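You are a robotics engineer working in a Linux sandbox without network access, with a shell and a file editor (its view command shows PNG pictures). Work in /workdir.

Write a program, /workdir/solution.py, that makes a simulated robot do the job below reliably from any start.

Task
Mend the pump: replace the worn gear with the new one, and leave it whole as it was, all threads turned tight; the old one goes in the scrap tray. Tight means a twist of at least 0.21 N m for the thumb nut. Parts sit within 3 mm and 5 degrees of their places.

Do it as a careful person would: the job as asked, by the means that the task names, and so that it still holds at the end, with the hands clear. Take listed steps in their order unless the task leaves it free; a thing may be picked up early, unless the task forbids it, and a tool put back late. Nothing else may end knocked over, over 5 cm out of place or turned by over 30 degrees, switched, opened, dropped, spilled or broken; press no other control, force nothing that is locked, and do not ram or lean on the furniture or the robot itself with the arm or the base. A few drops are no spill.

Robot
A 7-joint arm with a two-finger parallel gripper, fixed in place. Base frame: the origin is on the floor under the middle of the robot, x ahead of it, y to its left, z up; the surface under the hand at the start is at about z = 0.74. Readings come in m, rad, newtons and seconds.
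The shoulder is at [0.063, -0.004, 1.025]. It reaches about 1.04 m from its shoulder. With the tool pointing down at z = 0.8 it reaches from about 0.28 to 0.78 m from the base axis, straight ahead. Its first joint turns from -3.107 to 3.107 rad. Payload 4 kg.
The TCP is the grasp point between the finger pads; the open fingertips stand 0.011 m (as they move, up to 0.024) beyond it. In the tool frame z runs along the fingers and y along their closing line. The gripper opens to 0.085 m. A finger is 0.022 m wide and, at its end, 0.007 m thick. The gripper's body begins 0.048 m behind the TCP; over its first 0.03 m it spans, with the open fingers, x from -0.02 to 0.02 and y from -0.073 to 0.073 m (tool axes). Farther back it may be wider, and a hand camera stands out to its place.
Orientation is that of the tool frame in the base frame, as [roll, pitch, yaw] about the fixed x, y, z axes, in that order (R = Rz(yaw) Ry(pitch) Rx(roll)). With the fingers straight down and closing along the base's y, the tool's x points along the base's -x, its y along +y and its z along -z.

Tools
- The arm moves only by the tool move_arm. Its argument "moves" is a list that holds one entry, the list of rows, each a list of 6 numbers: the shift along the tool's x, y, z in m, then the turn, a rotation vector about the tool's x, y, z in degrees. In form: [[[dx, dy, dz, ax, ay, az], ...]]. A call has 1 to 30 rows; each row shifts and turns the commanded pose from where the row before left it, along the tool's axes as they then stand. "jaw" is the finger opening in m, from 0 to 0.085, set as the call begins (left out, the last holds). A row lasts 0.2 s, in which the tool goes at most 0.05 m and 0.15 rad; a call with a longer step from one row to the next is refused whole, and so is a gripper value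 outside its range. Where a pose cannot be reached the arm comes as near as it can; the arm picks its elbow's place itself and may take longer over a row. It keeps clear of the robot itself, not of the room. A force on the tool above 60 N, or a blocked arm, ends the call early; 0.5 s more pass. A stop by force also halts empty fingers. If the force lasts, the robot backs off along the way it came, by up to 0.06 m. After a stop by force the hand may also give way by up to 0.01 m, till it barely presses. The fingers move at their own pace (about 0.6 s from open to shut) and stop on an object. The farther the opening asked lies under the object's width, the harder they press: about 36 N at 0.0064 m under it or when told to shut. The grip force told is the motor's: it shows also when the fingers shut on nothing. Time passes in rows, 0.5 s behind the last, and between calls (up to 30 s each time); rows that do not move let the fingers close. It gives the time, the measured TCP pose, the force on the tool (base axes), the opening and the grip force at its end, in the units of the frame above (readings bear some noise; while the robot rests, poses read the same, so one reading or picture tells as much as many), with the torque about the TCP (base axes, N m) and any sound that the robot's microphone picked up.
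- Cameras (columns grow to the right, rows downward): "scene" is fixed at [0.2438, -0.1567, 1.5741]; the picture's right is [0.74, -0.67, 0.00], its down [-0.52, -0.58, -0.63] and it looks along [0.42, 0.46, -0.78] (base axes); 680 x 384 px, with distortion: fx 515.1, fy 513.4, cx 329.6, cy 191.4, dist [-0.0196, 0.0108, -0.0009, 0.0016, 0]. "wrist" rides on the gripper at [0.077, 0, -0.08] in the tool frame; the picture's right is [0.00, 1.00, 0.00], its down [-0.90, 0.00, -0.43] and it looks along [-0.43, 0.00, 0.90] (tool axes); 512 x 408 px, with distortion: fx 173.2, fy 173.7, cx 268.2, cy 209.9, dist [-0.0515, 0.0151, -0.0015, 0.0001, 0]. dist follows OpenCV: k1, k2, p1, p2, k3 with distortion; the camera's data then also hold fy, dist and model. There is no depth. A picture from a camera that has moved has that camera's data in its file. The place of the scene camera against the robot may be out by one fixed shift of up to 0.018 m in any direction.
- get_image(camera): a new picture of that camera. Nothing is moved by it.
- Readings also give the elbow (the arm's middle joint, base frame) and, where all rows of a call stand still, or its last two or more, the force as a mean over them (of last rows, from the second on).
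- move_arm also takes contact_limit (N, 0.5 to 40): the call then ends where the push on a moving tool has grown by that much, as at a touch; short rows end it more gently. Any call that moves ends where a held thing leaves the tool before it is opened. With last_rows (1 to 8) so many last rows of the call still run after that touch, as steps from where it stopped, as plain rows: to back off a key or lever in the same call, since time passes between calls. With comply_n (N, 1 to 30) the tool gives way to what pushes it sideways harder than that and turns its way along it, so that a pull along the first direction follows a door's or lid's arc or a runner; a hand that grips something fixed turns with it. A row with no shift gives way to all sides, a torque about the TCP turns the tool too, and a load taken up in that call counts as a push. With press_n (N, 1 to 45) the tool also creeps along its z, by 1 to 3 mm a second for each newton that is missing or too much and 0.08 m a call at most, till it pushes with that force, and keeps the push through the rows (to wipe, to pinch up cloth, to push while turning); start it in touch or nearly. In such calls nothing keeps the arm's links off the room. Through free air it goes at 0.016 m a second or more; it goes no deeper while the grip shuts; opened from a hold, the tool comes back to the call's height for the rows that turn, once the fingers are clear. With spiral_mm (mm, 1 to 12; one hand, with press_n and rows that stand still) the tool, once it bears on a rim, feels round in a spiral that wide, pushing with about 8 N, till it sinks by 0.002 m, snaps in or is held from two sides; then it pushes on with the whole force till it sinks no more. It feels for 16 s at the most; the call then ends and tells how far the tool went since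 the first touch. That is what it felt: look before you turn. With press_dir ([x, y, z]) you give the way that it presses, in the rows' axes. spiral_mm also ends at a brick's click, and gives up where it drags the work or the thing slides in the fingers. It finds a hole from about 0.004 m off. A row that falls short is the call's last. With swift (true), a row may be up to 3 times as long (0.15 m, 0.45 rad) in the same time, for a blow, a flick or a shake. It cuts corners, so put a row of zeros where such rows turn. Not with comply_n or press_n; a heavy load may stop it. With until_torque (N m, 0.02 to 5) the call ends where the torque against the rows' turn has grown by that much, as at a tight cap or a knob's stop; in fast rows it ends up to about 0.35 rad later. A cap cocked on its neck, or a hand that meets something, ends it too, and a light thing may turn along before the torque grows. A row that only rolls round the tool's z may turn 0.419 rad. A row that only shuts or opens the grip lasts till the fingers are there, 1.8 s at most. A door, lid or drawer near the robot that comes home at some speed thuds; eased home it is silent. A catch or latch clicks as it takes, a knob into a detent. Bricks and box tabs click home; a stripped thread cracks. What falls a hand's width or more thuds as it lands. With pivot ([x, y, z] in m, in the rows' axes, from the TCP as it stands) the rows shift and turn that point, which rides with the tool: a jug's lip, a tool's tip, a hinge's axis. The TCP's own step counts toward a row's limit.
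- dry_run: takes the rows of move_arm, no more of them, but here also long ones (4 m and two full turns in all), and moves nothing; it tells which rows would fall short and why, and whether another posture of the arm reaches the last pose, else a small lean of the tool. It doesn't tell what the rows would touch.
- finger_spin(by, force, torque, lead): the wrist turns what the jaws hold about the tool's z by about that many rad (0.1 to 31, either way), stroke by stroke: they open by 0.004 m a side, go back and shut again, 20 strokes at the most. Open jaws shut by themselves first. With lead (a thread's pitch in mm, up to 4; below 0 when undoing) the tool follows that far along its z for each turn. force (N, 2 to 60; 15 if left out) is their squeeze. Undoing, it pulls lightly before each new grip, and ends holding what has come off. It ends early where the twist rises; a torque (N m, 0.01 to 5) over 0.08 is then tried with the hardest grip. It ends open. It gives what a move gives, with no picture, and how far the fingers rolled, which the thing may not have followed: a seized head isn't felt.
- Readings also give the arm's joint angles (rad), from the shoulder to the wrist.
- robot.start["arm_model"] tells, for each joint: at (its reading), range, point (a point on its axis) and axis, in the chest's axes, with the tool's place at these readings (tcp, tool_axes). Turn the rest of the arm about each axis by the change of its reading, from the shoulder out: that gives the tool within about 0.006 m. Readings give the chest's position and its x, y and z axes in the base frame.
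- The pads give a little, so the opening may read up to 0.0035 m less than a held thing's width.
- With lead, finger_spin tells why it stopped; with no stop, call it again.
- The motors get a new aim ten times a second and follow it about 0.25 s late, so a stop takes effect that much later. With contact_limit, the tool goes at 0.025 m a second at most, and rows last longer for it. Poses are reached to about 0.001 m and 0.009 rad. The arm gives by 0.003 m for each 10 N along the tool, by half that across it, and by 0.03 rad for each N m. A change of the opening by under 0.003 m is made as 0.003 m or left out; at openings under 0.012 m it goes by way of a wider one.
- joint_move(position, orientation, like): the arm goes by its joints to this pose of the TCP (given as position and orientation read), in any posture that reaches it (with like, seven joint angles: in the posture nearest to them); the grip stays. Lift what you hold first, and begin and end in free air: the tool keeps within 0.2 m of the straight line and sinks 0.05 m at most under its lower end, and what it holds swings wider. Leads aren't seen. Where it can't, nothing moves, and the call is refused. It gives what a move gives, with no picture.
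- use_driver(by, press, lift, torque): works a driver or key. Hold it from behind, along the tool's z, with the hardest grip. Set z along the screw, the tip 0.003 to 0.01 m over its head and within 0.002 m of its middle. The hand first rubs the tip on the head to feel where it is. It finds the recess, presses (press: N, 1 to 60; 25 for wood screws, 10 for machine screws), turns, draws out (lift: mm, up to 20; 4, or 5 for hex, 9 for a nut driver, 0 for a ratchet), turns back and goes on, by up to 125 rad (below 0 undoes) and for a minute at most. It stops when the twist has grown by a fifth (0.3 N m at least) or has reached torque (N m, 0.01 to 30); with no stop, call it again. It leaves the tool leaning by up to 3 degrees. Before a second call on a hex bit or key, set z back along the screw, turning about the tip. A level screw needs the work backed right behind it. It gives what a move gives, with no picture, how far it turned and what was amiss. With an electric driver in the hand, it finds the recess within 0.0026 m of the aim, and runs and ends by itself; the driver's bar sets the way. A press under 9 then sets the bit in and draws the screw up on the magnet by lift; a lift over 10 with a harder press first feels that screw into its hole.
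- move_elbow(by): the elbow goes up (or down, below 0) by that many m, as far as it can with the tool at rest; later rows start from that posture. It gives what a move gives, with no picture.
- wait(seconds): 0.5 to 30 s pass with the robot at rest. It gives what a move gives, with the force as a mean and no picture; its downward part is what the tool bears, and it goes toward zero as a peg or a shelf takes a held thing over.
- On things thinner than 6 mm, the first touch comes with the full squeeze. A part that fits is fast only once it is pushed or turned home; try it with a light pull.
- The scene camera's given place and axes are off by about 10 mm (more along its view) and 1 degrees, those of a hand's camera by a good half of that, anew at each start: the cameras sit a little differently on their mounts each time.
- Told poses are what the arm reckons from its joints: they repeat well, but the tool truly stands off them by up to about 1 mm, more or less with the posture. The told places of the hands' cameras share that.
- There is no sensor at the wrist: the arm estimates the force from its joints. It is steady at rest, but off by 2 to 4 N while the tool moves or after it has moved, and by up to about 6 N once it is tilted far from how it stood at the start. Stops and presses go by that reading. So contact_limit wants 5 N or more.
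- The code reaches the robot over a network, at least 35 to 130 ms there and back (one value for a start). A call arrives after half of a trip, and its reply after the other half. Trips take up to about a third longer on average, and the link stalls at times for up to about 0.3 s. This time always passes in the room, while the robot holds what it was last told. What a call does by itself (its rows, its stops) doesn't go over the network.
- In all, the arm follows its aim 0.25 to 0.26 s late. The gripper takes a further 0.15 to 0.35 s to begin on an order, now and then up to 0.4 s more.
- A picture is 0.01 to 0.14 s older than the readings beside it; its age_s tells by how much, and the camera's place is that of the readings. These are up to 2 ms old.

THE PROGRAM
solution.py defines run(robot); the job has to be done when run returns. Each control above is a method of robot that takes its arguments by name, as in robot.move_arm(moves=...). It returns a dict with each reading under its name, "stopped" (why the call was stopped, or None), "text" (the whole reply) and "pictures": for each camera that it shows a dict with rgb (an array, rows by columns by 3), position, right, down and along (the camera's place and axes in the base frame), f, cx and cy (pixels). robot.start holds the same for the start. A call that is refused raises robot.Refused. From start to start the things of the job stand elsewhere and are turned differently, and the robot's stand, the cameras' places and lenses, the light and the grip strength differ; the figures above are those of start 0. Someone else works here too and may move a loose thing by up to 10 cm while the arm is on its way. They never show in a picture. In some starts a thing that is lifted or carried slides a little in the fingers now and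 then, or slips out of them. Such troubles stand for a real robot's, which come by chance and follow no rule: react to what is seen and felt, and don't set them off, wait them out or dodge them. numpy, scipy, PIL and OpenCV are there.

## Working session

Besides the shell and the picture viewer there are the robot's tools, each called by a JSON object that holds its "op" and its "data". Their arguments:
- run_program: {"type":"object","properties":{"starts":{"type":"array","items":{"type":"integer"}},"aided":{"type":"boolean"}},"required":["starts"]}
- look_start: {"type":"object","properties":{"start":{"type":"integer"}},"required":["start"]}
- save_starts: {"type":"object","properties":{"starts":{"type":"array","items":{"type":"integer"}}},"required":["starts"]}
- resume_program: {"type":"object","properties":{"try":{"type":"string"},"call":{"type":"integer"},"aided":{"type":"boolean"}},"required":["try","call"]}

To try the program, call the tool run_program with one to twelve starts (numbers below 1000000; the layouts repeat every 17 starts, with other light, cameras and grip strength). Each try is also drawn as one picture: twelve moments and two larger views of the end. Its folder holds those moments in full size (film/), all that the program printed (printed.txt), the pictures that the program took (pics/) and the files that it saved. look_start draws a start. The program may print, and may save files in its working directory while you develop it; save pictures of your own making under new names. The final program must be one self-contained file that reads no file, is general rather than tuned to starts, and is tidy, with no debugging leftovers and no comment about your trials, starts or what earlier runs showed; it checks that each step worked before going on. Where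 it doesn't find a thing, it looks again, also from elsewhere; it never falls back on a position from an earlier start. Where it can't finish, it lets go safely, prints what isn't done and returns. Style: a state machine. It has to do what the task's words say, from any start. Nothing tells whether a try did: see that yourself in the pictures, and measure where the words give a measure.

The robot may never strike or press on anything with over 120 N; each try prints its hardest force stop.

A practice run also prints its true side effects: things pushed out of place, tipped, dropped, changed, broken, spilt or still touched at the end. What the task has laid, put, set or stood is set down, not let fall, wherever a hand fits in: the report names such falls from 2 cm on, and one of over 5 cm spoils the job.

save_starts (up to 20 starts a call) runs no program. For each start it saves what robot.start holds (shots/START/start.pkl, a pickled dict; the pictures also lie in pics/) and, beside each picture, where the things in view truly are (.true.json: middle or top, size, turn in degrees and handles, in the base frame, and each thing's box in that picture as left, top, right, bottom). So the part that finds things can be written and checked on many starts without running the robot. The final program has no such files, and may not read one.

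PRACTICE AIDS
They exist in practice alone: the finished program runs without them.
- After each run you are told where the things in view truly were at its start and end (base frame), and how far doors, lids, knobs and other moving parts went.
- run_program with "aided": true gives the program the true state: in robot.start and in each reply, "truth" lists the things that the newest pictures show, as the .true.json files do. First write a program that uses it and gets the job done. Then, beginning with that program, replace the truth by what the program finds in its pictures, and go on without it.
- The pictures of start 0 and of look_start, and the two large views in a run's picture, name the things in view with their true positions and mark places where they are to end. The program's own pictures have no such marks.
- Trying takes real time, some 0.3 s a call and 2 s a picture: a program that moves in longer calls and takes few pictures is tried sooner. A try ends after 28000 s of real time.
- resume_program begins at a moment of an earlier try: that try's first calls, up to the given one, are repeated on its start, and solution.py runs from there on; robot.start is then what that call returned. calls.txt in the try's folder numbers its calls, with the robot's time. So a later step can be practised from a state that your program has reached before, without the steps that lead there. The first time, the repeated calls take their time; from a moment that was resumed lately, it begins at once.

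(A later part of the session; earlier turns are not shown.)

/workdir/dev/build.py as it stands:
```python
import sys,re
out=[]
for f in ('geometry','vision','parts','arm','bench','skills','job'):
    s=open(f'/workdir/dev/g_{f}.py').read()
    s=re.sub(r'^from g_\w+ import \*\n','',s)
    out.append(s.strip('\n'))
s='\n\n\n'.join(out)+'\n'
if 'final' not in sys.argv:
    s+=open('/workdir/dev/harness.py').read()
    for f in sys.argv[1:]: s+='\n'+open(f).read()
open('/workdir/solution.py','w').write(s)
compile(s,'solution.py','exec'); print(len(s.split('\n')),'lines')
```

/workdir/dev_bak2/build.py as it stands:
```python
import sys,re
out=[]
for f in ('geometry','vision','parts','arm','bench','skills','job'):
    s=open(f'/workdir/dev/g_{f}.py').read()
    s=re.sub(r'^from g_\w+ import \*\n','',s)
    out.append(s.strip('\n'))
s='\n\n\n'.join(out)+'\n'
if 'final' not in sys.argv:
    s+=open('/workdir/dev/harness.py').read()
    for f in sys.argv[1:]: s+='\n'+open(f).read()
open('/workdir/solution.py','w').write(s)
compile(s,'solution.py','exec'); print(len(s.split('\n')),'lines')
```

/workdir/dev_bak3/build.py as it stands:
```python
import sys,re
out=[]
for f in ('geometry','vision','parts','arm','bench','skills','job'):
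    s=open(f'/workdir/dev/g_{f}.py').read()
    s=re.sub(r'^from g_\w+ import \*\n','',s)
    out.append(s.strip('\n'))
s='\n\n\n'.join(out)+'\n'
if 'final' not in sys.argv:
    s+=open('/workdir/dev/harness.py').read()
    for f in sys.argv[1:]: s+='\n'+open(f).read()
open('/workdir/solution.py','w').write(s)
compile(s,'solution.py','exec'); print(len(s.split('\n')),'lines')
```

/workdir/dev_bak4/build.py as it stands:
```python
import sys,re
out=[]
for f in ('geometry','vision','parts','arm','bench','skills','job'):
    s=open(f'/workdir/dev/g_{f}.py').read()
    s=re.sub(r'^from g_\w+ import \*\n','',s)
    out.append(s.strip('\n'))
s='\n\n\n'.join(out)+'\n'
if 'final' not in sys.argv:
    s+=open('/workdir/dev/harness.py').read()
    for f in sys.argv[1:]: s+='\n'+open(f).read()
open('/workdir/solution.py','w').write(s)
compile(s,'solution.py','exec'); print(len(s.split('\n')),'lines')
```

{"op": "run_program", "data": {"starts": [306,307,308,309,310,311,312,313,314,315,316,317]}}

```text
start 306: the program ran to its end; ended at 845 s after 386 calls; force stops 0; side effects: none; picture: runs/040_start306/film.png
truly, at the start (base frame, m): new gear middle [0.671, 0.121, 0.765], turned 166.0 degrees; pump gasket middle [0.61, 0.25, 0.791], turned -90.0 degrees; pump cover middle [0.61, 0.25, 0.797], turned -90.0 degrees; thumb nut middle [0.61, 0.304, 0.817], turned -90.0 degrees; thumb nut middle [0.61, 0.196, 0.817], turned -90.0 degrees; scrap tray top [0.7, 0.01, 0.744], turned -90.0 degrees; scrap tray middle [0.7, 0.01, 0.752], turned -90.0 degrees
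truly, at the end (base frame, m): pump gasket middle [0.61, 0.25, 0.791], turned -90.0 degrees; pump cover middle [0.61, 0.25, 0.797], turned -90.0 degrees; thumb nut middle [0.61, 0.304, 0.817], turned 64.0 degrees; thumb nut middle [0.61, 0.196, 0.817], turned -144.0 degrees; worn gear middle [0.701, 0.01, 0.769], turned -72.0 degrees; scrap tray top [0.7, 0.01, 0.744], turned -90.0 degrees; leaflet middle [0.808, 0.342, 0.873], turned -90.0 degrees; scrap tray middle [0.7, 0.01, 0.752], turned -90.0 degrees
The pump is mended and the worn gear lies in the scrap tray.

start 307: the program ran to its end; ended at 833 s after 375 calls; force stops 0; side effects: none; picture: runs/040_start307/film.png
truly, at the start (base frame, m): new gear middle [0.48, -0.002, 0.765], turned 180.0 degrees; pump gasket middle [0.61, 0.2, 0.791], turned -90.0 degrees; pump cover middle [0.61, 0.2, 0.797], turned -90.0 degrees; thumb nut middle [0.61, 0.254, 0.817], turned -90.0 degrees; thumb nut middle [0.61, 0.146, 0.817], turned -90.0 degrees; scrap tray top [0.7, -0.04, 0.744], turned -90.0 degrees
truly, at the end (base frame, m): pump gasket middle [0.61, 0.2, 0.791], turned -90.0 degrees; pump cover middle [0.61, 0.2, 0.797], turned -90.0 degrees; thumb nut middle [0.61, 0.254, 0.817], turned 66.0 degrees; thumb nut middle [0.61, 0.146, 0.817], turned -171.0 degrees; worn gear middle [0.7, -0.041, 0.769], turned -72.0 degrees; scrap tray top [0.7, -0.04, 0.744], turned -90.0 degrees; leaflet middle [0.779, 0.353, 0.873], turned -84.0 degrees; scrap tray middle [0.7, -0.04, 0.752], turned -90.0 degrees
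The pump is mended and the worn gear lies in the scrap tray.

start 308: the program ran to its end; ended at 982 s after 465 calls; force stops 0; side effects: none; picture: runs/040_start308/film.png
truly, at the start (base frame, m): new gear middle [0.689, 0.311, 0.765], turned 0.0 degrees; pump gasket middle [0.61, 0.25, 0.791], turned -90.0 degrees; pump cover middle [0.61, 0.25, 0.797], turned -90.0 degrees; thumb nut middle [0.61, 0.304, 0.817], turned -90.0 degrees; thumb nut middle [0.61, 0.196, 0.817], turned -90.0 degrees; scrap tray top [0.679, 0.043, 0.744], turned 180.0 degrees
truly, at the end (base frame, m): pump gasket middle [0.61, 0.25, 0.791], turned -90.0 degrees; pump cover middle [0.61, 0.25, 0.797], turned -90.0 degrees; thumb nut middle [0.61, 0.304, 0.817], turned -145.0 degrees; thumb nut middle [0.61, 0.196, 0.817], turned 133.0 degrees; worn gear middle [0.679, 0.044, 0.769], turned -72.0 degrees; scrap tray top [0.679, 0.043, 0.744], turned 180.0 degrees; scrap tray middle [0.679, 0.043, 0.752], turned 180.0 degrees; leaflet middle [0.856, 0.33, 0.873], turned -85.0 degrees
FIT_NUTS: the thumb nut slipped out of the fingers
FIT_NUTS: the thumb nut slipped out of the fingers
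The pump is mended and the worn gear lies in the scrap tray.

start 309: the program ran to its end; ended at 890 s after 394 calls; force stops 0; side effects: none; picture: runs/040_start309/film.png
truly, at the start (base frame, m): new gear middle [0.621, -0.039, 0.764], turned -160.0 degrees; pump gasket middle [0.61, 0.2, 0.791], turned -90.0 degrees; pump cover middle [0.61, 0.2, 0.797], turned -90.0 degrees; thumb nut middle [0.61, 0.254, 0.817], turned -90.0 degrees; thumb nut middle [0.61, 0.146, 0.817], turned -90.0 degrees; scrap tray top [0.7, -0.04, 0.744], turned -90.0 degrees
truly, at the end (base frame, m): pump gasket middle [0.61, 0.2, 0.791], turned -90.0 degrees; pump cover middle [0.61, 0.2, 0.797], turned -90.0 degrees; thumb nut middle [0.61, 0.254, 0.817], turned 71.0 degrees; thumb nut middle [0.61, 0.146, 0.817], turned -170.0 degrees; worn gear middle [0.7, -0.04, 0.769], turned -72.0 degrees; scrap tray top [0.7, -0.04, 0.744], turned -90.0 degrees; scrap tray middle [0.7, -0.04, 0.752], turned -90.0 degrees
The pump is mended and the worn gear lies in the scrap tray.

start 310: the program ran to its end; ended at 888 s after 382 calls; force stops 0; side effects: none; picture: runs/040_start310/film.png
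truly, at the start (base frame, m): new gear middle [0.735, 0.334, 0.765], turned -143.0 degrees; pump gasket middle [0.66, 0.3, 0.791], turned -90.0 degrees; pump cover middle [0.66, 0.3, 0.797], turned -90.0 degrees; thumb nut middle [0.66, 0.354, 0.817], turned -90.0 degrees; thumb nut middle [0.66, 0.246, 0.817], turned -90.0 degrees; scrap tray top [0.717, 0.09, 0.744], turned -83.0 degrees
truly, at the end (base frame, m): pump gasket middle [0.66, 0.3, 0.791], turned -91.0 degrees; pump cover middle [0.66, 0.299, 0.797], turned -90.0 degrees; thumb nut middle [0.66, 0.354, 0.817], turned 82.0 degrees; thumb nut middle [0.66, 0.246, 0.817], turned 164.0 degrees; worn gear middle [0.717, 0.09, 0.769], turned -72.0 degrees; scrap tray top [0.717, 0.09, 0.744], turned -83.0 degrees; scrap tray middle [0.717, 0.09, 0.752], turned -83.0 degrees
The pump is mended and the worn gear lies in the scrap tray.

start 311: the program ran to its end; ended at 868 s after 373 calls; force stops 0; side effects: none; picture: runs/040_start311/film.png
truly, at the start (base frame, m): new gear middle [0.495, 0.127, 0.765], turned -117.0 degrees; pump gasket middle [0.61, 0.3, 0.791], turned -90.0 degrees; pump cover middle [0.61, 0.3, 0.797], turned -90.0 degrees; thumb nut middle [0.61, 0.354, 0.817], turned -90.0 degrees; thumb nut middle [0.61, 0.246, 0.817], turned -90.0 degrees; scrap tray top [0.7, 0.06, 0.744], turned -90.0 degrees; scrap tray middle [0.7, 0.06, 0.752], turned -90.0 degrees
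truly, at the end (base frame, m): pump gasket middle [0.61, 0.3, 0.791], turned -90.0 degrees; pump cover middle [0.61, 0.3, 0.797], turned -90.0 degrees; thumb nut middle [0.61, 0.354, 0.817], turned 81.0 degrees; thumb nut middle [0.61, 0.246, 0.817], turned -176.0 degrees; worn gear middle [0.701, 0.061, 0.769], turned -72.0 degrees; scrap tray top [0.7, 0.06, 0.744], turned -90.0 degrees; leaflet middle [0.827, 0.415, 0.873], turned -90.0 degrees; scrap tray middle [0.7, 0.06, 0.752], turned -90.0 degrees
The pump is mended and the worn gear lies in the scrap tray.

start 312: the program ran to its end; ended at 839 s after 378 calls; force stops 0; side effects: none; picture: runs/040_start312/film.png
truly, at the start (base frame, m): new gear middle [0.579, 0.245, 0.765], turned -39.0 degrees; pump gasket middle [0.66, 0.25, 0.791], turned -90.0 degrees; pump cover middle [0.66, 0.25, 0.797], turned -90.0 degrees; thumb nut middle [0.66, 0.304, 0.817], turned -90.0 degrees; thumb nut middle [0.66, 0.196, 0.817], turned -90.0 degrees; scrap tray top [0.724, 0.06, 0.744], turned 176.0 degrees
truly, at the end (base frame, m): pump gasket middle [0.66, 0.25, 0.791], turned -90.0 degrees; pump cover middle [0.66, 0.251, 0.797], turned -90.0 degrees; thumb nut middle [0.66, 0.304, 0.817], turned 67.0 degrees; thumb nut middle [0.66, 0.196, 0.817], turned 159.0 degrees; worn gear middle [0.725, 0.06, 0.769], turned -72.0 degrees; scrap tray top [0.724, 0.06, 0.744], turned 176.0 degrees; scrap tray middle [0.724, 0.06, 0.752], turned 176.0 degrees; leaflet middle [0.892, 0.363, 0.873], turned -101.0 degrees
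The pump is mended and the worn gear lies in the scrap tray.

start 313: the program ran to its end; ended at 873 s after 374 calls; force stops 0; side effects: none; picture: runs/040_start313/film.png
truly, at the start (base frame, m): new gear middle [0.733, 0.184, 0.765], turned 123.0 degrees; pump gasket middle [0.66, 0.3, 0.791], turned -90.0 degrees; pump cover middle [0.66, 0.3, 0.797], turned -90.0 degrees; thumb nut middle [0.66, 0.354, 0.817], turned -90.0 degrees; thumb nut middle [0.66, 0.246, 0.817], turned -90.0 degrees; scrap tray top [0.533, 0.237, 0.744], turned -151.0 degrees; scrap tray middle [0.533, 0.237, 0.752], turned -151.0 degrees
truly, at the end (base frame, m): pump gasket middle [0.66, 0.3, 0.791], turned -90.0 degrees; pump cover middle [0.66, 0.3, 0.797], turned -90.0 degrees; thumb nut middle [0.66, 0.354, 0.817], turned 75.0 degrees; thumb nut middle [0.66, 0.246, 0.817], turned 166.0 degrees; worn gear middle [0.534, 0.237, 0.769], turned -72.0 degrees; scrap tray top [0.533, 0.237, 0.744], turned -151.0 degrees; scrap tray middle [0.533, 0.237, 0.752], turned -151.0 degrees; leaflet middle [0.849, 0.466, 0.873], turned -76.0 degrees
The pump is mended and the worn gear lies in the scrap tray.

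start 314: the program ran to its end; ended at 810 s after 373 calls; force stops 0; side effects: none; picture: runs/040_start314/film.png
truly, at the start (base frame, m): new gear middle [0.683, 0.104, 0.765], turned -10.0 degrees; pump gasket middle [0.61, 0.1, 0.791], turned -90.0 degrees; pump cover middle [0.61, 0.1, 0.797], turned -90.0 degrees; thumb nut middle [0.61, 0.154, 0.817], turned -90.0 degrees; thumb nut middle [0.61, 0.046, 0.817], turned -90.0 degrees; scrap tray top [0.687, -0.065, 0.744], turned -54.0 degrees
truly, at the end (base frame, m): pump gasket middle [0.61, 0.1, 0.791], turned -90.0 degrees; pump cover middle [0.61, 0.1, 0.797], turned -89.0 degrees; thumb nut middle [0.61, 0.154, 0.817], turned 74.0 degrees; thumb nut middle [0.61, 0.046, 0.817], turned -175.0 degrees; worn gear middle [0.687, -0.065, 0.769], turned -72.0 degrees; scrap tray top [0.687, -0.065, 0.744], turned -54.0 degrees; scrap tray middle [0.687, -0.065, 0.752], turned -54.0 degrees; leaflet middle [0.876, 0.174, 0.873], turned -90.0 degrees
The pump is mended and the worn gear lies in the scrap tray.

start 315: the program ran to its end; ended at 874 s after 388 calls; force stops 0; side effects: none; picture: runs/040_start315/film.png
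truly, at the start (base frame, m): new gear middle [0.703, 0.26, 0.765], turned 124.0 degrees; pump gasket middle [0.61, 0.3, 0.791], turned -90.0 degrees; pump cover middle [0.61, 0.3, 0.797], turned -90.0 degrees; thumb nut middle [0.61, 0.354, 0.817], turned -90.0 degrees; thumb nut middle [0.61, 0.246, 0.817], turned -90.0 degrees; scrap tray top [0.7, 0.06, 0.744], turned -90.0 degrees; scrap tray middle [0.7, 0.06, 0.752], turned -90.0 degrees
truly, at the end (base frame, m): pump gasket middle [0.61, 0.301, 0.791], turned -90.0 degrees; pump cover middle [0.61, 0.301, 0.797], turned -90.0 degrees; thumb nut middle [0.61, 0.354, 0.817], turned 42.0 degrees; thumb nut middle [0.61, 0.246, 0.817], turned 89.0 degrees; worn gear middle [0.7, 0.059, 0.769], turned -64.0 degrees; scrap tray top [0.7, 0.06, 0.744], turned -90.0 degrees; scrap tray middle [0.7, 0.06, 0.752], turned -90.0 degrees; leaflet middle [0.867, 0.416, 0.873], turned -85.0 degrees
The pump is mended and the worn gear lies in the scrap tray.

start 316: the program ran to its end; ended at 846 s after 391 calls; force stops 0; side effects: none; picture: runs/040_start316/film.png
truly, at the start (base frame, m): new gear middle [0.457, 0.24, 0.765], turned 146.0 degrees; pump gasket middle [0.61, 0.3, 0.791], turned -90.0 degrees; pump cover middle [0.61, 0.3, 0.797], turned -90.0 degrees; thumb nut middle [0.61, 0.354, 0.817], turned -90.0 degrees; thumb nut middle [0.61, 0.246, 0.817], turned -90.0 degrees; scrap tray top [0.486, 0.128, 0.744], turned -5.0 degrees
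truly, at the end (base frame, m): pump gasket middle [0.61, 0.3, 0.791], turned -90.0 degrees; pump cover middle [0.61, 0.3, 0.797], turned -89.0 degrees; thumb nut middle [0.61, 0.354, 0.817], turned 10.0 degrees; thumb nut middle [0.61, 0.246, 0.817], turned 150.0 degrees; worn gear middle [0.486, 0.127, 0.769], turned -72.0 degrees; scrap tray top [0.486, 0.128, 0.744], turned -5.0 degrees; scrap tray middle [0.486, 0.128, 0.752], turned -5.0 degrees
The pump is mended and the worn gear lies in the scrap tray.

start 317: the program ran to its end; ended at 861 s after 365 calls; force stops 0; side effects: none; picture: runs/040_start317/film.png
truly, at the start (base frame, m): new gear middle [0.603, 0.218, 0.765], turned 126.0 degrees; pump gasket middle [0.61, 0.35, 0.791], turned -90.0 degrees; pump cover middle [0.61, 0.35, 0.797], turned -90.0 degrees; thumb nut middle [0.61, 0.404, 0.817], turned -90.0 degrees; thumb nut middle [0.61, 0.296, 0.817], turned -90.0 degrees; scrap tray top [0.484, 0.166, 0.744], turned 96.0 degrees; scrap tray middle [0.484, 0.166, 0.752], turned 96.0 degrees
truly, at the end (base frame, m): pump gasket middle [0.61, 0.35, 0.791], turned -90.0 degrees; pump cover middle [0.61, 0.35, 0.797], turned -90.0 degrees; thumb nut middle [0.61, 0.404, 0.817], turned 83.0 degrees; thumb nut middle [0.61, 0.296, 0.817], turned 162.0 degrees; worn gear middle [0.482, 0.167, 0.769], turned -72.0 degrees; scrap tray top [0.484, 0.166, 0.744], turned 96.0 degrees; scrap tray middle [0.484, 0.166, 0.752], turned 96.0 degrees; leaflet middle [0.819, 0.414, 0.873], turned -84.0 degrees
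The pump is mended and the worn gear lies in the scrap tray.
```

View /workdir/runs/040_start308/film.png

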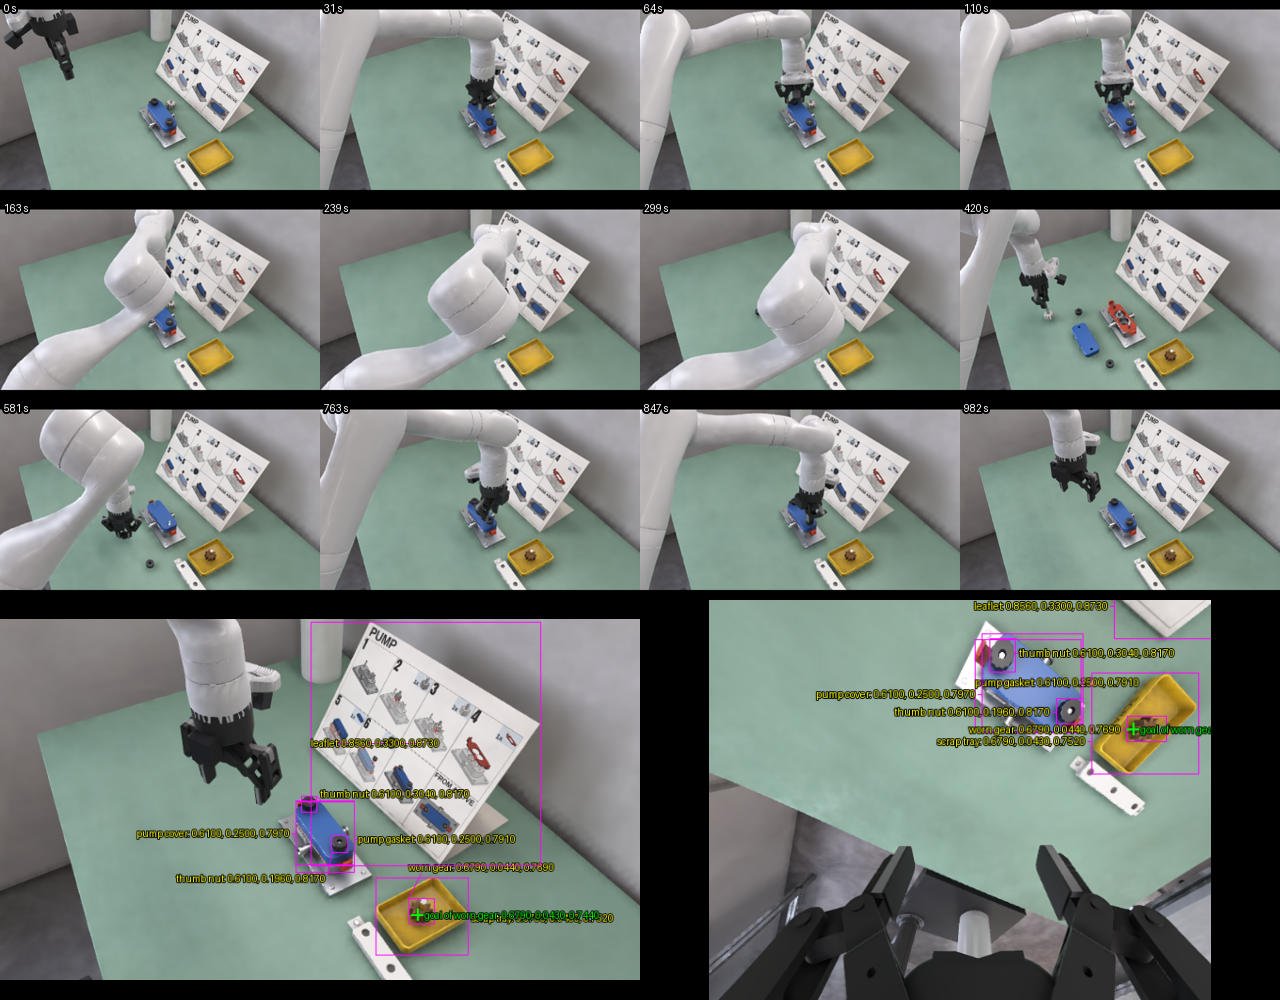

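```bash
cd /workdir; cat dev/m_measure.py; for s in 306 308 315 316; do echo == $s; grep -n "finger_spin" runs/040_start$s/calls.txt | cut -c1-260; tail -2 runs/040_start$s/calls.txt | cut -c1-200; done
```

```text
def MODE(job):
    arm, bench = job.arm, job.bench
    def nuts():
        r = job.robot.get_image(camera='wrist')
        return [t for t in r['truth'] if t['name'] == 'thumb nut']
    seen = nuts()
    for t0 in seen:
        c = np.array(t0['centre']); nut = Part(NUT, seat=frame([c[0], c[1], 0.74 + NUT_SEAT]))
        yaw = lambda: [t['yaw'] for t in nuts() if np.linalg.norm(np.array(t['centre']) - c) < 0.01]
        pose = job.nut_pose(nut, 0.001, 0.5)
        arm.move(arm.within_reach(shifted(pose, 0.08 * UP)), jaw=NUT_GRIP.opening)
        arm.move(shifted(pose, 0.03 * UP)); arm.steady(shifted(pose, 0.03 * UP)); arm.feel_to(pose, 8)
        out = [f"nut at {c}: yaw {yaw()}"]
        for tq in (0.21, 0.28, 0.45):
            stop = arm.call(job.robot.finger_spin, by=3, lead=1.25, torque=tq, force=30)
            out.append(f"{tq} N m -> {yaw()} ({stop[:60]})")
        print(' | '.join(out))
        arm.move(arm.within_reach(shifted(arm.aim, 0.08 * UP)), jaw=NUT_GRIP.opening)
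== 306
363:363 758.0 s finger_spin
364:364 769.8 s finger_spin
373:373 812.3 s finger_spin
374:374 826.8 s finger_spin
385 842.4 s get_image
386 845.0 s move_arm
== 308
441:441 884.5 s finger_spin
442:442 896.5 s finger_spin
452:452 950.7 s finger_spin
453:453 963.0 s finger_spin
464 978.9 s get_image
465 982.2 s move_arm
== 315
363:363 784.2 s finger_spin
364:364 796.2 s finger_spin
375:375 843.0 s finger_spin
376:376 855.2 s finger_spin
387 869.2 s get_image
388 873.8 s move_arm
== 316
366:366 759.4 s finger_spin
367:367 771.2 s finger_spin
378:378 816.9 s finger_spin
379:379 828.9 s finger_spin
390 843.2 s get_image
391 845.5 s move_arm
```

```bash
cd /workdir/dev; sed -i 's/(0.21, 0.28, 0.45)/(0.21, 0.3, 0.5)/' m_measure.py; python3 build.py m_measure.py
```

```text
1507 lines
```

{"op": "resume_program", "data": {"try": "040_start316", "call": 391, "aided": true}}

```text
start 316: the program ran to its end; ended at 941 s after 25 calls; force stops 0; side effects: none; picture: runs/041_start316/film.png
truly, at the start (base frame, m): new gear middle [0.457, 0.24, 0.765], turned 146.0 degrees; pump gasket middle [0.61, 0.3, 0.791], turned -90.0 degrees; pump cover middle [0.61, 0.3, 0.797], turned -90.0 degrees; thumb nut middle [0.61, 0.354, 0.817], turned -90.0 degrees; thumb nut middle [0.61, 0.246, 0.817], turned -90.0 degrees; scrap tray top [0.486, 0.128, 0.744], turned -5.0 degrees
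truly, at the end (base frame, m): pump gasket middle [0.61, 0.3, 0.791], turned -90.0 degrees; pump cover middle [0.61, 0.3, 0.797], turned -89.0 degrees; thumb nut middle [0.61, 0.354, 0.817], turned 11.0 degrees; thumb nut middle [0.61, 0.246, 0.817], turned 148.0 degrees; worn gear middle [0.486, 0.127, 0.769], turned -72.0 degrees; scrap tray top [0.486, 0.128, 0.744], turned -5.0 degrees; scrap tray middle [0.486, 0.128, 0.752], turned -5.0 degrees; leaflet middle [0.892, 0.259, 0.873], turned -88.0 degrees
nut at [0.61  0.354 0.817]: yaw [10.0] | 0.21 N m -> [12.0] (the twist at the wrist rose to the torque asked for) | 0.3 N m -> [12.0] (the twist at the wrist rose to the torque asked for) | 0.5 N m -> [11.0] (the twist at the wrist rose to the torque asked for)
nut at [0.61  0.246 0.817]: yaw [150.0] | 0.21 N m -> [151.0] (the twist at the wrist rose to the torque asked for) | 0.3 N m -> [151.0] (the twist at the wrist rose to the torque asked for) | 0.5 N m -> [148.0] (the twist at the wrist rose to the torque asked for)
```

{"op": "resume_program", "data": {"try": "040_start308", "call": 465, "aided": true}}

```text
start 308: the program ran to its end; ended at 1067 s after 24 calls; force stops 0; side effects: none; picture: runs/042_start308/film.png
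truly, at the start (base frame, m): new gear middle [0.689, 0.311, 0.765], turned 0.0 degrees; pump gasket middle [0.61, 0.25, 0.791], turned -90.0 degrees; pump cover middle [0.61, 0.25, 0.797], turned -90.0 degrees; thumb nut middle [0.61, 0.304, 0.817], turned -90.0 degrees; thumb nut middle [0.61, 0.196, 0.817], turned -90.0 degrees; scrap tray top [0.679, 0.043, 0.744], turned 180.0 degrees
truly, at the end (base frame, m): pump gasket middle [0.61, 0.25, 0.791], turned -90.0 degrees; pump cover middle [0.61, 0.25, 0.797], turned -90.0 degrees; thumb nut middle [0.61, 0.304, 0.817], turned -143.0 degrees; thumb nut middle [0.61, 0.196, 0.817], turned 127.0 degrees; worn gear middle [0.679, 0.044, 0.769], turned -72.0 degrees; scrap tray top [0.679, 0.043, 0.744], turned 180.0 degrees; scrap tray middle [0.679, 0.043, 0.752], turned 180.0 degrees; leaflet middle [0.856, 0.33, 0.873], turned -85.0 degrees
nut at [0.61  0.304 0.817]: yaw [-145.0] | 0.21 N m -> [-143.0] (the twist at the wrist rose to the torque asked for) | 0.3 N m -> [-143.0] (the twist at the wrist rose to the torque asked for) | 0.5 N m -> [-143.0] (the twist at the wrist rose to the torque asked for)
nut at [0.61  0.196 0.817]: yaw [133.0] | 0.21 N m -> [133.0] (the twist at the wrist rose to the torque asked for) | 0.3 N m -> [133.0] (the twist at the wrist rose to the torque asked for) | 0.5 N m -> [127.0] ()
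```

{"op": "resume_program", "data": {"try": "040_start315", "call": 388, "aided": true}}

```text
start 315: the program ran to its end; ended at 970 s after 23 calls; force stops 0; side effects: none; picture: runs/043_start315/film.png
truly, at the start (base frame, m): new gear middle [0.703, 0.26, 0.765], turned 124.0 degrees; pump gasket middle [0.61, 0.3, 0.791], turned -90.0 degrees; pump cover middle [0.61, 0.3, 0.797], turned -90.0 degrees; thumb nut middle [0.61, 0.354, 0.817], turned -90.0 degrees; thumb nut middle [0.61, 0.246, 0.817], turned -90.0 degrees; scrap tray top [0.7, 0.06, 0.744], turned -90.0 degrees; scrap tray middle [0.7, 0.06, 0.752], turned -90.0 degrees
truly, at the end (base frame, m): pump gasket middle [0.61, 0.301, 0.791], turned -90.0 degrees; pump cover middle [0.61, 0.301, 0.797], turned -90.0 degrees; thumb nut middle [0.61, 0.354, 0.817], turned 41.0 degrees; thumb nut middle [0.61, 0.246, 0.817], turned 81.0 degrees; worn gear middle [0.7, 0.059, 0.769], turned -64.0 degrees; scrap tray top [0.7, 0.06, 0.744], turned -90.0 degrees; scrap tray middle [0.7, 0.06, 0.752], turned -90.0 degrees; leaflet middle [0.867, 0.416, 0.873], turned -85.0 degrees
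nut at [0.61  0.354 0.817]: yaw [42.0] | 0.21 N m -> [42.0] (the twist at the wrist rose to the torque asked for) | 0.3 N m -> [42.0] (the twist at the wrist rose to the torque asked for) | 0.5 N m -> [41.0] (the twist at the wrist rose to the torque asked for)
nut at [0.61  0.246 0.817]: yaw [89.0] | 0.21 N m -> [96.0] (the twist at the wrist rose to the torque asked for) | 0.3 N m -> [92.0] (the twist at the wrist rose to the torque asked for) | 0.5 N m -> [81.0] (the twist at the wrist rose to the torque asked for)
```

```bash
cd /workdir; cp final_v3.py solution.py; md5sum solution.py runs/040_start306/solution.py
```

```text
bec15235562db8ddb9fa8162e26c1b6f  solution.py
bec15235562db8ddb9fa8162e26c1b6f  runs/040_start306/solution.py
```

{"op": "run_program", "data": {"starts": [318,319,320,321,322,1003,2504,7777,15006,48213,93007,512345]}}

```text
start 318: the program ran to its end; ended at 868 s after 367 calls; force stops 0; side effects: none; picture: runs/044_start318/film.png
truly, at the start (base frame, m): new gear middle [0.2, -0.469, 0.765], turned 53.0 degrees; pump gasket middle [0.35, -0.61, 0.791], turned 180.0 degrees; pump cover middle [0.35, -0.61, 0.797], turned 180.0 degrees; thumb nut middle [0.404, -0.61, 0.817], turned -180.0 degrees; thumb nut middle [0.296, -0.61, 0.817], turned -180.0 degrees; scrap tray top [0.182, -0.681, 0.744], turned 16.0 degrees
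truly, at the end (base frame, m): pump gasket middle [0.35, -0.61, 0.791], turned -180.0 degrees; pump cover middle [0.35, -0.609, 0.797], turned 180.0 degrees; thumb nut middle [0.404, -0.61, 0.817], turned 0.0 degrees; thumb nut middle [0.296, -0.61, 0.817], turned 135.0 degrees; worn gear middle [0.183, -0.681, 0.769], turned -162.0 degrees; scrap tray top [0.182, -0.681, 0.744], turned 16.0 degrees; scrap tray middle [0.182, -0.681, 0.752], turned 16.0 degrees; leaflet middle [0.508, -0.845, 0.873], turned 175.0 degrees
The pump is mended and the worn gear lies in the scrap tray.

start 319: the program ran to its end; ended at 908 s after 409 calls; force stops 0; side effects: none; picture: runs/044_start319/film.png
truly, at the start (base frame, m): new gear middle [0.539, 0.098, 0.764], turned 141.0 degrees; pump gasket middle [0.61, 0.3, 0.791], turned -90.0 degrees; pump cover middle [0.61, 0.3, 0.797], turned -90.0 degrees; thumb nut middle [0.61, 0.354, 0.817], turned -90.0 degrees; thumb nut middle [0.61, 0.246, 0.817], turned -90.0 degrees; scrap tray top [0.654, 0.06, 0.744], turned 81.0 degrees; scrap tray middle [0.654, 0.06, 0.752], turned 81.0 degrees
truly, at the end (base frame, m): pump gasket middle [0.611, 0.3, 0.791], turned -90.0 degrees; pump cover middle [0.61, 0.301, 0.797], turned -90.0 degrees; thumb nut middle [0.61, 0.354, 0.817], turned 85.0 degrees; thumb nut middle [0.61, 0.246, 0.817], turned -170.0 degrees; worn gear middle [0.654, 0.06, 0.769], turned -72.0 degrees; scrap tray top [0.654, 0.06, 0.744], turned 81.0 degrees; scrap tray middle [0.654, 0.06, 0.752], turned 81.0 degrees; leaflet middle [0.816, 0.394, 0.873], turned -83.0 degrees
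The pump is mended and the worn gear lies in the scrap tray.

start 320: the program ran to its end; ended at 1424 s after 645 calls; force stops 0; side effects: none; picture: runs/044_start320/film.png
truly, at the start (base frame, m): new gear middle [0.691, 0.08, 0.758], turned -59.0 degrees; pump gasket middle [0.66, 0.25, 0.791], turned -90.0 degrees; pump cover middle [0.66, 0.25, 0.797], turned -90.0 degrees; thumb nut middle [0.66, 0.304, 0.817], turned -90.0 degrees; thumb nut middle [0.66, 0.196, 0.817], turned -90.0 degrees; scrap tray top [0.751, 0.01, 0.744], turned -91.0 degrees
truly, at the end (base frame, m): pump gasket middle [0.66, 0.25, 0.791], turned -90.0 degrees; pump cover middle [0.661, 0.25, 0.797], turned -90.0 degrees; thumb nut middle [0.66, 0.304, 0.817], turned -59.0 degrees; thumb nut middle [0.66, 0.196, 0.817], turned 166.0 degrees; worn gear middle [0.749, 0.012, 0.769], turned -28.0 degrees; scrap tray top [0.75, 0.012, 0.744], turned -92.0 degrees; leaflet middle [0.838, 0.31, 0.873], turned -89.0 degrees; scrap tray middle [0.75, 0.012, 0.752], turned -92.0 degrees
REMOVE_NUTS: the thumb nut slipped out of the fingers
FIT_NEW_GEAR: the new gear slipped out of the fingers
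FIT_NEW_GEAR: the new gear slipped out of the fingers
FIT_NEW_GEAR: the new gear can't be held upright
The pump is mended and the worn gear lies in the scrap tray.

start 321: the program ran to its end; ended at 869 s after 378 calls; force stops 0; side effects: none; picture: runs/044_start321/film.png
truly, at the start (base frame, m): new gear middle [0.538, 0.189, 0.765], turned -22.0 degrees; pump gasket middle [0.61, 0.2, 0.791], turned -90.0 degrees; pump cover middle [0.61, 0.2, 0.797], turned -90.0 degrees; thumb nut middle [0.61, 0.254, 0.817], turned -90.0 degrees; thumb nut middle [0.61, 0.146, 0.817], turned -90.0 degrees; scrap tray top [0.681, 0.039, 0.744], turned 67.0 degrees; scrap tray middle [0.681, 0.039, 0.752], turned 67.0 degrees
truly, at the end (base frame, m): pump gasket middle [0.61, 0.201, 0.791], turned -90.0 degrees; pump cover middle [0.61, 0.2, 0.797], turned -90.0 degrees; thumb nut middle [0.61, 0.254, 0.817], turned 60.0 degrees; thumb nut middle [0.61, 0.146, 0.817], turned -110.0 degrees; worn gear middle [0.681, 0.04, 0.769], turned -72.0 degrees; scrap tray top [0.681, 0.039, 0.744], turned 67.0 degrees; scrap tray middle [0.681, 0.039, 0.752], turned 67.0 degrees; leaflet middle [0.877, 0.227, 0.873], turned -95.0 degrees
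The pump is mended and the worn gear lies in the scrap tray.

start 322: the program ran to its end; ended at 851 s after 372 calls; force stops 0; side effects: none; picture: runs/044_start322/film.png
truly, at the start (base frame, m): new gear middle [0.69, 0.172, 0.765], turned 155.0 degrees; pump gasket middle [0.66, 0.3, 0.791], turned -90.0 degrees; pump cover middle [0.66, 0.3, 0.797], turned -90.0 degrees; thumb nut middle [0.66, 0.354, 0.817], turned -90.0 degrees; thumb nut middle [0.66, 0.246, 0.817], turned -90.0 degrees; scrap tray top [0.75, 0.06, 0.744], turned -90.0 degrees
truly, at the end (base frame, m): pump gasket middle [0.66, 0.3, 0.791], turned -90.0 degrees; pump cover middle [0.66, 0.3, 0.797], turned -90.0 degrees; thumb nut middle [0.66, 0.354, 0.817], turned 73.0 degrees; thumb nut middle [0.66, 0.246, 0.817], turned 179.0 degrees; worn gear middle [0.749, 0.06, 0.769], turned -71.0 degrees; scrap tray top [0.75, 0.06, 0.744], turned -90.0 degrees; leaflet middle [0.859, 0.427, 0.873], turned -94.0 degrees; scrap tray middle [0.75, 0.06, 0.752], turned -90.0 degrees
The pump is mended and the worn gear lies in the scrap tray.

start 1003: the program ran to its end; ended at 798 s after 375 calls; force stops 0; side effects: none; picture: runs/044_start1003/film.png
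truly, at the start (base frame, m): new gear middle [0.671, 0.121, 0.765], turned 166.0 degrees; pump gasket middle [0.61, 0.25, 0.791], turned -90.0 degrees; pump cover middle [0.61, 0.25, 0.797], turned -90.0 degrees; thumb nut middle [0.61, 0.304, 0.817], turned -90.0 degrees; thumb nut middle [0.61, 0.196, 0.817], turned -90.0 degrees; scrap tray top [0.7, 0.01, 0.744], turned -90.0 degrees
truly, at the end (base frame, m): pump gasket middle [0.61, 0.25, 0.791], turned -90.0 degrees; pump cover middle [0.61, 0.25, 0.797], turned -90.0 degrees; thumb nut middle [0.61, 0.304, 0.817], turned 68.0 degrees; thumb nut middle [0.61, 0.196, 0.817], turned -165.0 degrees; worn gear middle [0.7, 0.011, 0.769], turned -72.0 degrees; scrap tray top [0.7, 0.01, 0.744], turned -90.0 degrees; leaflet middle [0.808, 0.342, 0.873], turned -90.0 degrees; scrap tray middle [0.7, 0.01, 0.752], turned -90.0 degrees
The pump is mended and the worn gear lies in the scrap tray.

start 2504: the program ran to its end; ended at 844 s after 372 calls; force stops 0; side effects: none; picture: runs/044_start2504/film.png
truly, at the start (base frame, m): new gear middle [0.495, 0.127, 0.765], turned -117.0 degrees; pump gasket middle [0.61, 0.3, 0.791], turned -90.0 degrees; pump cover middle [0.61, 0.3, 0.797], turned -90.0 degrees; thumb nut middle [0.61, 0.354, 0.817], turned -90.0 degrees; thumb nut middle [0.61, 0.246, 0.817], turned -90.0 degrees; scrap tray top [0.7, 0.06, 0.744], turned -90.0 degrees
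truly, at the end (base frame, m): pump gasket middle [0.61, 0.3, 0.791], turned -90.0 degrees; pump cover middle [0.61, 0.3, 0.797], turned -90.0 degrees; thumb nut middle [0.61, 0.354, 0.817], turned 87.0 degrees; thumb nut middle [0.61, 0.246, 0.817], turned -170.0 degrees; worn gear middle [0.698, 0.061, 0.769], turned -72.0 degrees; scrap tray top [0.7, 0.06, 0.744], turned -90.0 degrees; leaflet middle [0.827, 0.414, 0.873], turned -90.0 degrees; scrap tray middle [0.7, 0.06, 0.752], turned -90.0 degrees
The pump is mended and the worn gear lies in the scrap tray.

start 7777: the program ran to its end; ended at 807 s after 378 calls; force stops 0; side effects: none; picture: runs/044_start7777/film.png
truly, at the start (base frame, m): new gear middle [0.683, 0.104, 0.765], turned -10.0 degrees; pump gasket middle [0.61, 0.1, 0.791], turned -90.0 degrees; pump cover middle [0.61, 0.1, 0.797], turned -90.0 degrees; thumb nut middle [0.61, 0.154, 0.817], turned -90.0 degrees; thumb nut middle [0.61, 0.046, 0.817], turned -90.0 degrees; scrap tray top [0.687, -0.065, 0.744], turned -54.0 degrees; scrap tray middle [0.687, -0.065, 0.752], turned -54.0 degrees
truly, at the end (base frame, m): pump gasket middle [0.61, 0.1, 0.791], turned -90.0 degrees; pump cover middle [0.61, 0.1, 0.797], turned -90.0 degrees; thumb nut middle [0.61, 0.154, 0.817], turned 73.0 degrees; thumb nut middle [0.61, 0.046, 0.817], turned -150.0 degrees; worn gear middle [0.686, -0.065, 0.769], turned -71.0 degrees; scrap tray top [0.687, -0.065, 0.744], turned -54.0 degrees; scrap tray middle [0.687, -0.065, 0.752], turned -54.0 degrees; leaflet middle [0.876, 0.174, 0.873], turned -90.0 degrees
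The pump is mended and the worn gear lies in the scrap tray.

start 15006: the program ran to its end; ended at 879 s after 386 calls; force stops 0; side effects: none; picture: runs/044_start15006/film.png
truly, at the start (base frame, m): new gear middle [0.2, -0.469, 0.765], turned 53.0 degrees; pump gasket middle [0.35, -0.61, 0.791], turned 180.0 degrees; pump cover middle [0.35, -0.61, 0.797], turned 180.0 degrees; thumb nut middle [0.404, -0.61, 0.817], turned -180.0 degrees; thumb nut middle [0.296, -0.61, 0.817], turned -180.0 degrees; scrap tray top [0.182, -0.681, 0.744], turned 16.0 degrees
truly, at the end (base frame, m): pump gasket middle [0.35, -0.61, 0.791], turned 180.0 degrees; pump cover middle [0.35, -0.61, 0.797], turned -180.0 degrees; thumb nut middle [0.404, -0.61, 0.817], turned -2.0 degrees; thumb nut middle [0.296, -0.61, 0.817], turned 67.0 degrees; worn gear middle [0.182, -0.681, 0.769], turned -162.0 degrees; scrap tray top [0.182, -0.681, 0.744], turned 16.0 degrees; scrap tray middle [0.182, -0.681, 0.752], turned 16.0 degrees; leaflet middle [0.508, -0.845, 0.873], turned 175.0 degrees
The pump is mended and the worn gear lies in the scrap tray.

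start 48213: the program ran to its end; ended at 837 s after 393 calls; force stops 0; side effects: none; picture: runs/044_start48213/film.png
truly, at the start (base frame, m): new gear middle [0.48, -0.002, 0.765], turned 180.0 degrees; pump gasket middle [0.61, 0.2, 0.791], turned -90.0 degrees; pump cover middle [0.61, 0.2, 0.797], turned -90.0 degrees; thumb nut middle [0.61, 0.254, 0.817], turned -90.0 degrees; thumb nut middle [0.61, 0.146, 0.817], turned -90.0 degrees; scrap tray top [0.7, -0.04, 0.744], turned -90.0 degrees; scrap tray middle [0.7, -0.04, 0.752], turned -90.0 degrees
truly, at the end (base frame, m): pump gasket middle [0.61, 0.2, 0.791], turned -90.0 degrees; pump cover middle [0.61, 0.201, 0.797], turned -90.0 degrees; thumb nut middle [0.61, 0.254, 0.817], turned 69.0 degrees; thumb nut middle [0.61, 0.146, 0.817], turned -138.0 degrees; worn gear middle [0.7, -0.039, 0.769], turned -72.0 degrees; scrap tray top [0.7, -0.04, 0.744], turned -90.0 degrees; leaflet middle [0.779, 0.353, 0.873], turned -84.0 degrees; scrap tray middle [0.7, -0.04, 0.752], turned -90.0 degrees
The pump is mended and the worn gear lies in the scrap tray.

start 93007: the program ran to its end; ended at 900 s after 407 calls; force stops 0; side effects: mp worn was dropped, not set down; picture: runs/044_start93007/film.png
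truly, at the start (base frame, m): new gear middle [0.671, 0.121, 0.765], turned 166.0 degrees; pump gasket middle [0.61, 0.25, 0.791], turned -90.0 degrees; pump cover middle [0.61, 0.25, 0.797], turned -90.0 degrees; thumb nut middle [0.61, 0.304, 0.817], turned -90.0 degrees; thumb nut middle [0.61, 0.196, 0.817], turned -90.0 degrees; scrap tray top [0.7, 0.01, 0.744], turned -90.0 degrees; scrap tray middle [0.7, 0.01, 0.752], turned -90.0 degrees
truly, at the end (base frame, m): pump gasket middle [0.61, 0.25, 0.791], turned -89.0 degrees; pump cover middle [0.61, 0.251, 0.797], turned -90.0 degrees; thumb nut middle [0.61, 0.304, 0.817], turned 69.0 degrees; thumb nut middle [0.61, 0.196, 0.817], turned 97.0 degrees; worn gear middle [0.705, -0.017, 0.768], turned -116.0 degrees; scrap tray top [0.7, 0.007, 0.744], turned -90.0 degrees; leaflet middle [0.808, 0.342, 0.873], turned -90.0 degrees; scrap tray middle [0.7, 0.007, 0.752], turned -90.0 degrees
REMOVE_COVER: the cover slipped out of the fingers
SCRAP_WORN_GEAR: the worn gear slipped out of the fingers
SCRAP_WORN_GEAR: the worn gear slipped out of the fingers
The pump is mended and the worn gear lies in the scrap tray.

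start 512345: the program ran to its end; ended at 834 s after 368 calls; force stops 0; side effects: none; picture: runs/044_start512345/film.png
truly, at the start (base frame, m): new gear middle [0.69, 0.172, 0.765], turned 155.0 degrees; pump gasket middle [0.66, 0.3, 0.791], turned -90.0 degrees; pump cover middle [0.66, 0.3, 0.797], turned -90.0 degrees; thumb nut middle [0.66, 0.354, 0.817], turned -90.0 degrees; thumb nut middle [0.66, 0.246, 0.817], turned -90.0 degrees; scrap tray top [0.75, 0.06, 0.744], turned -90.0 degrees; scrap tray middle [0.75, 0.06, 0.752], turned -90.0 degrees
truly, at the end (base frame, m): pump gasket middle [0.66, 0.3, 0.791], turned -90.0 degrees; pump cover middle [0.66, 0.3, 0.797], turned -90.0 degrees; thumb nut middle [0.66, 0.354, 0.817], turned 88.0 degrees; thumb nut middle [0.66, 0.246, 0.817], turned -150.0 degrees; worn gear middle [0.749, 0.062, 0.769], turned -72.0 degrees; scrap tray top [0.75, 0.06, 0.744], turned -90.0 degrees; leaflet middle [0.859, 0.427, 0.873], turned -94.0 degrees; scrap tray middle [0.75, 0.06, 0.752], turned -90.0 degrees
The pump is mended and the worn gear lies in the scrap tray.
```

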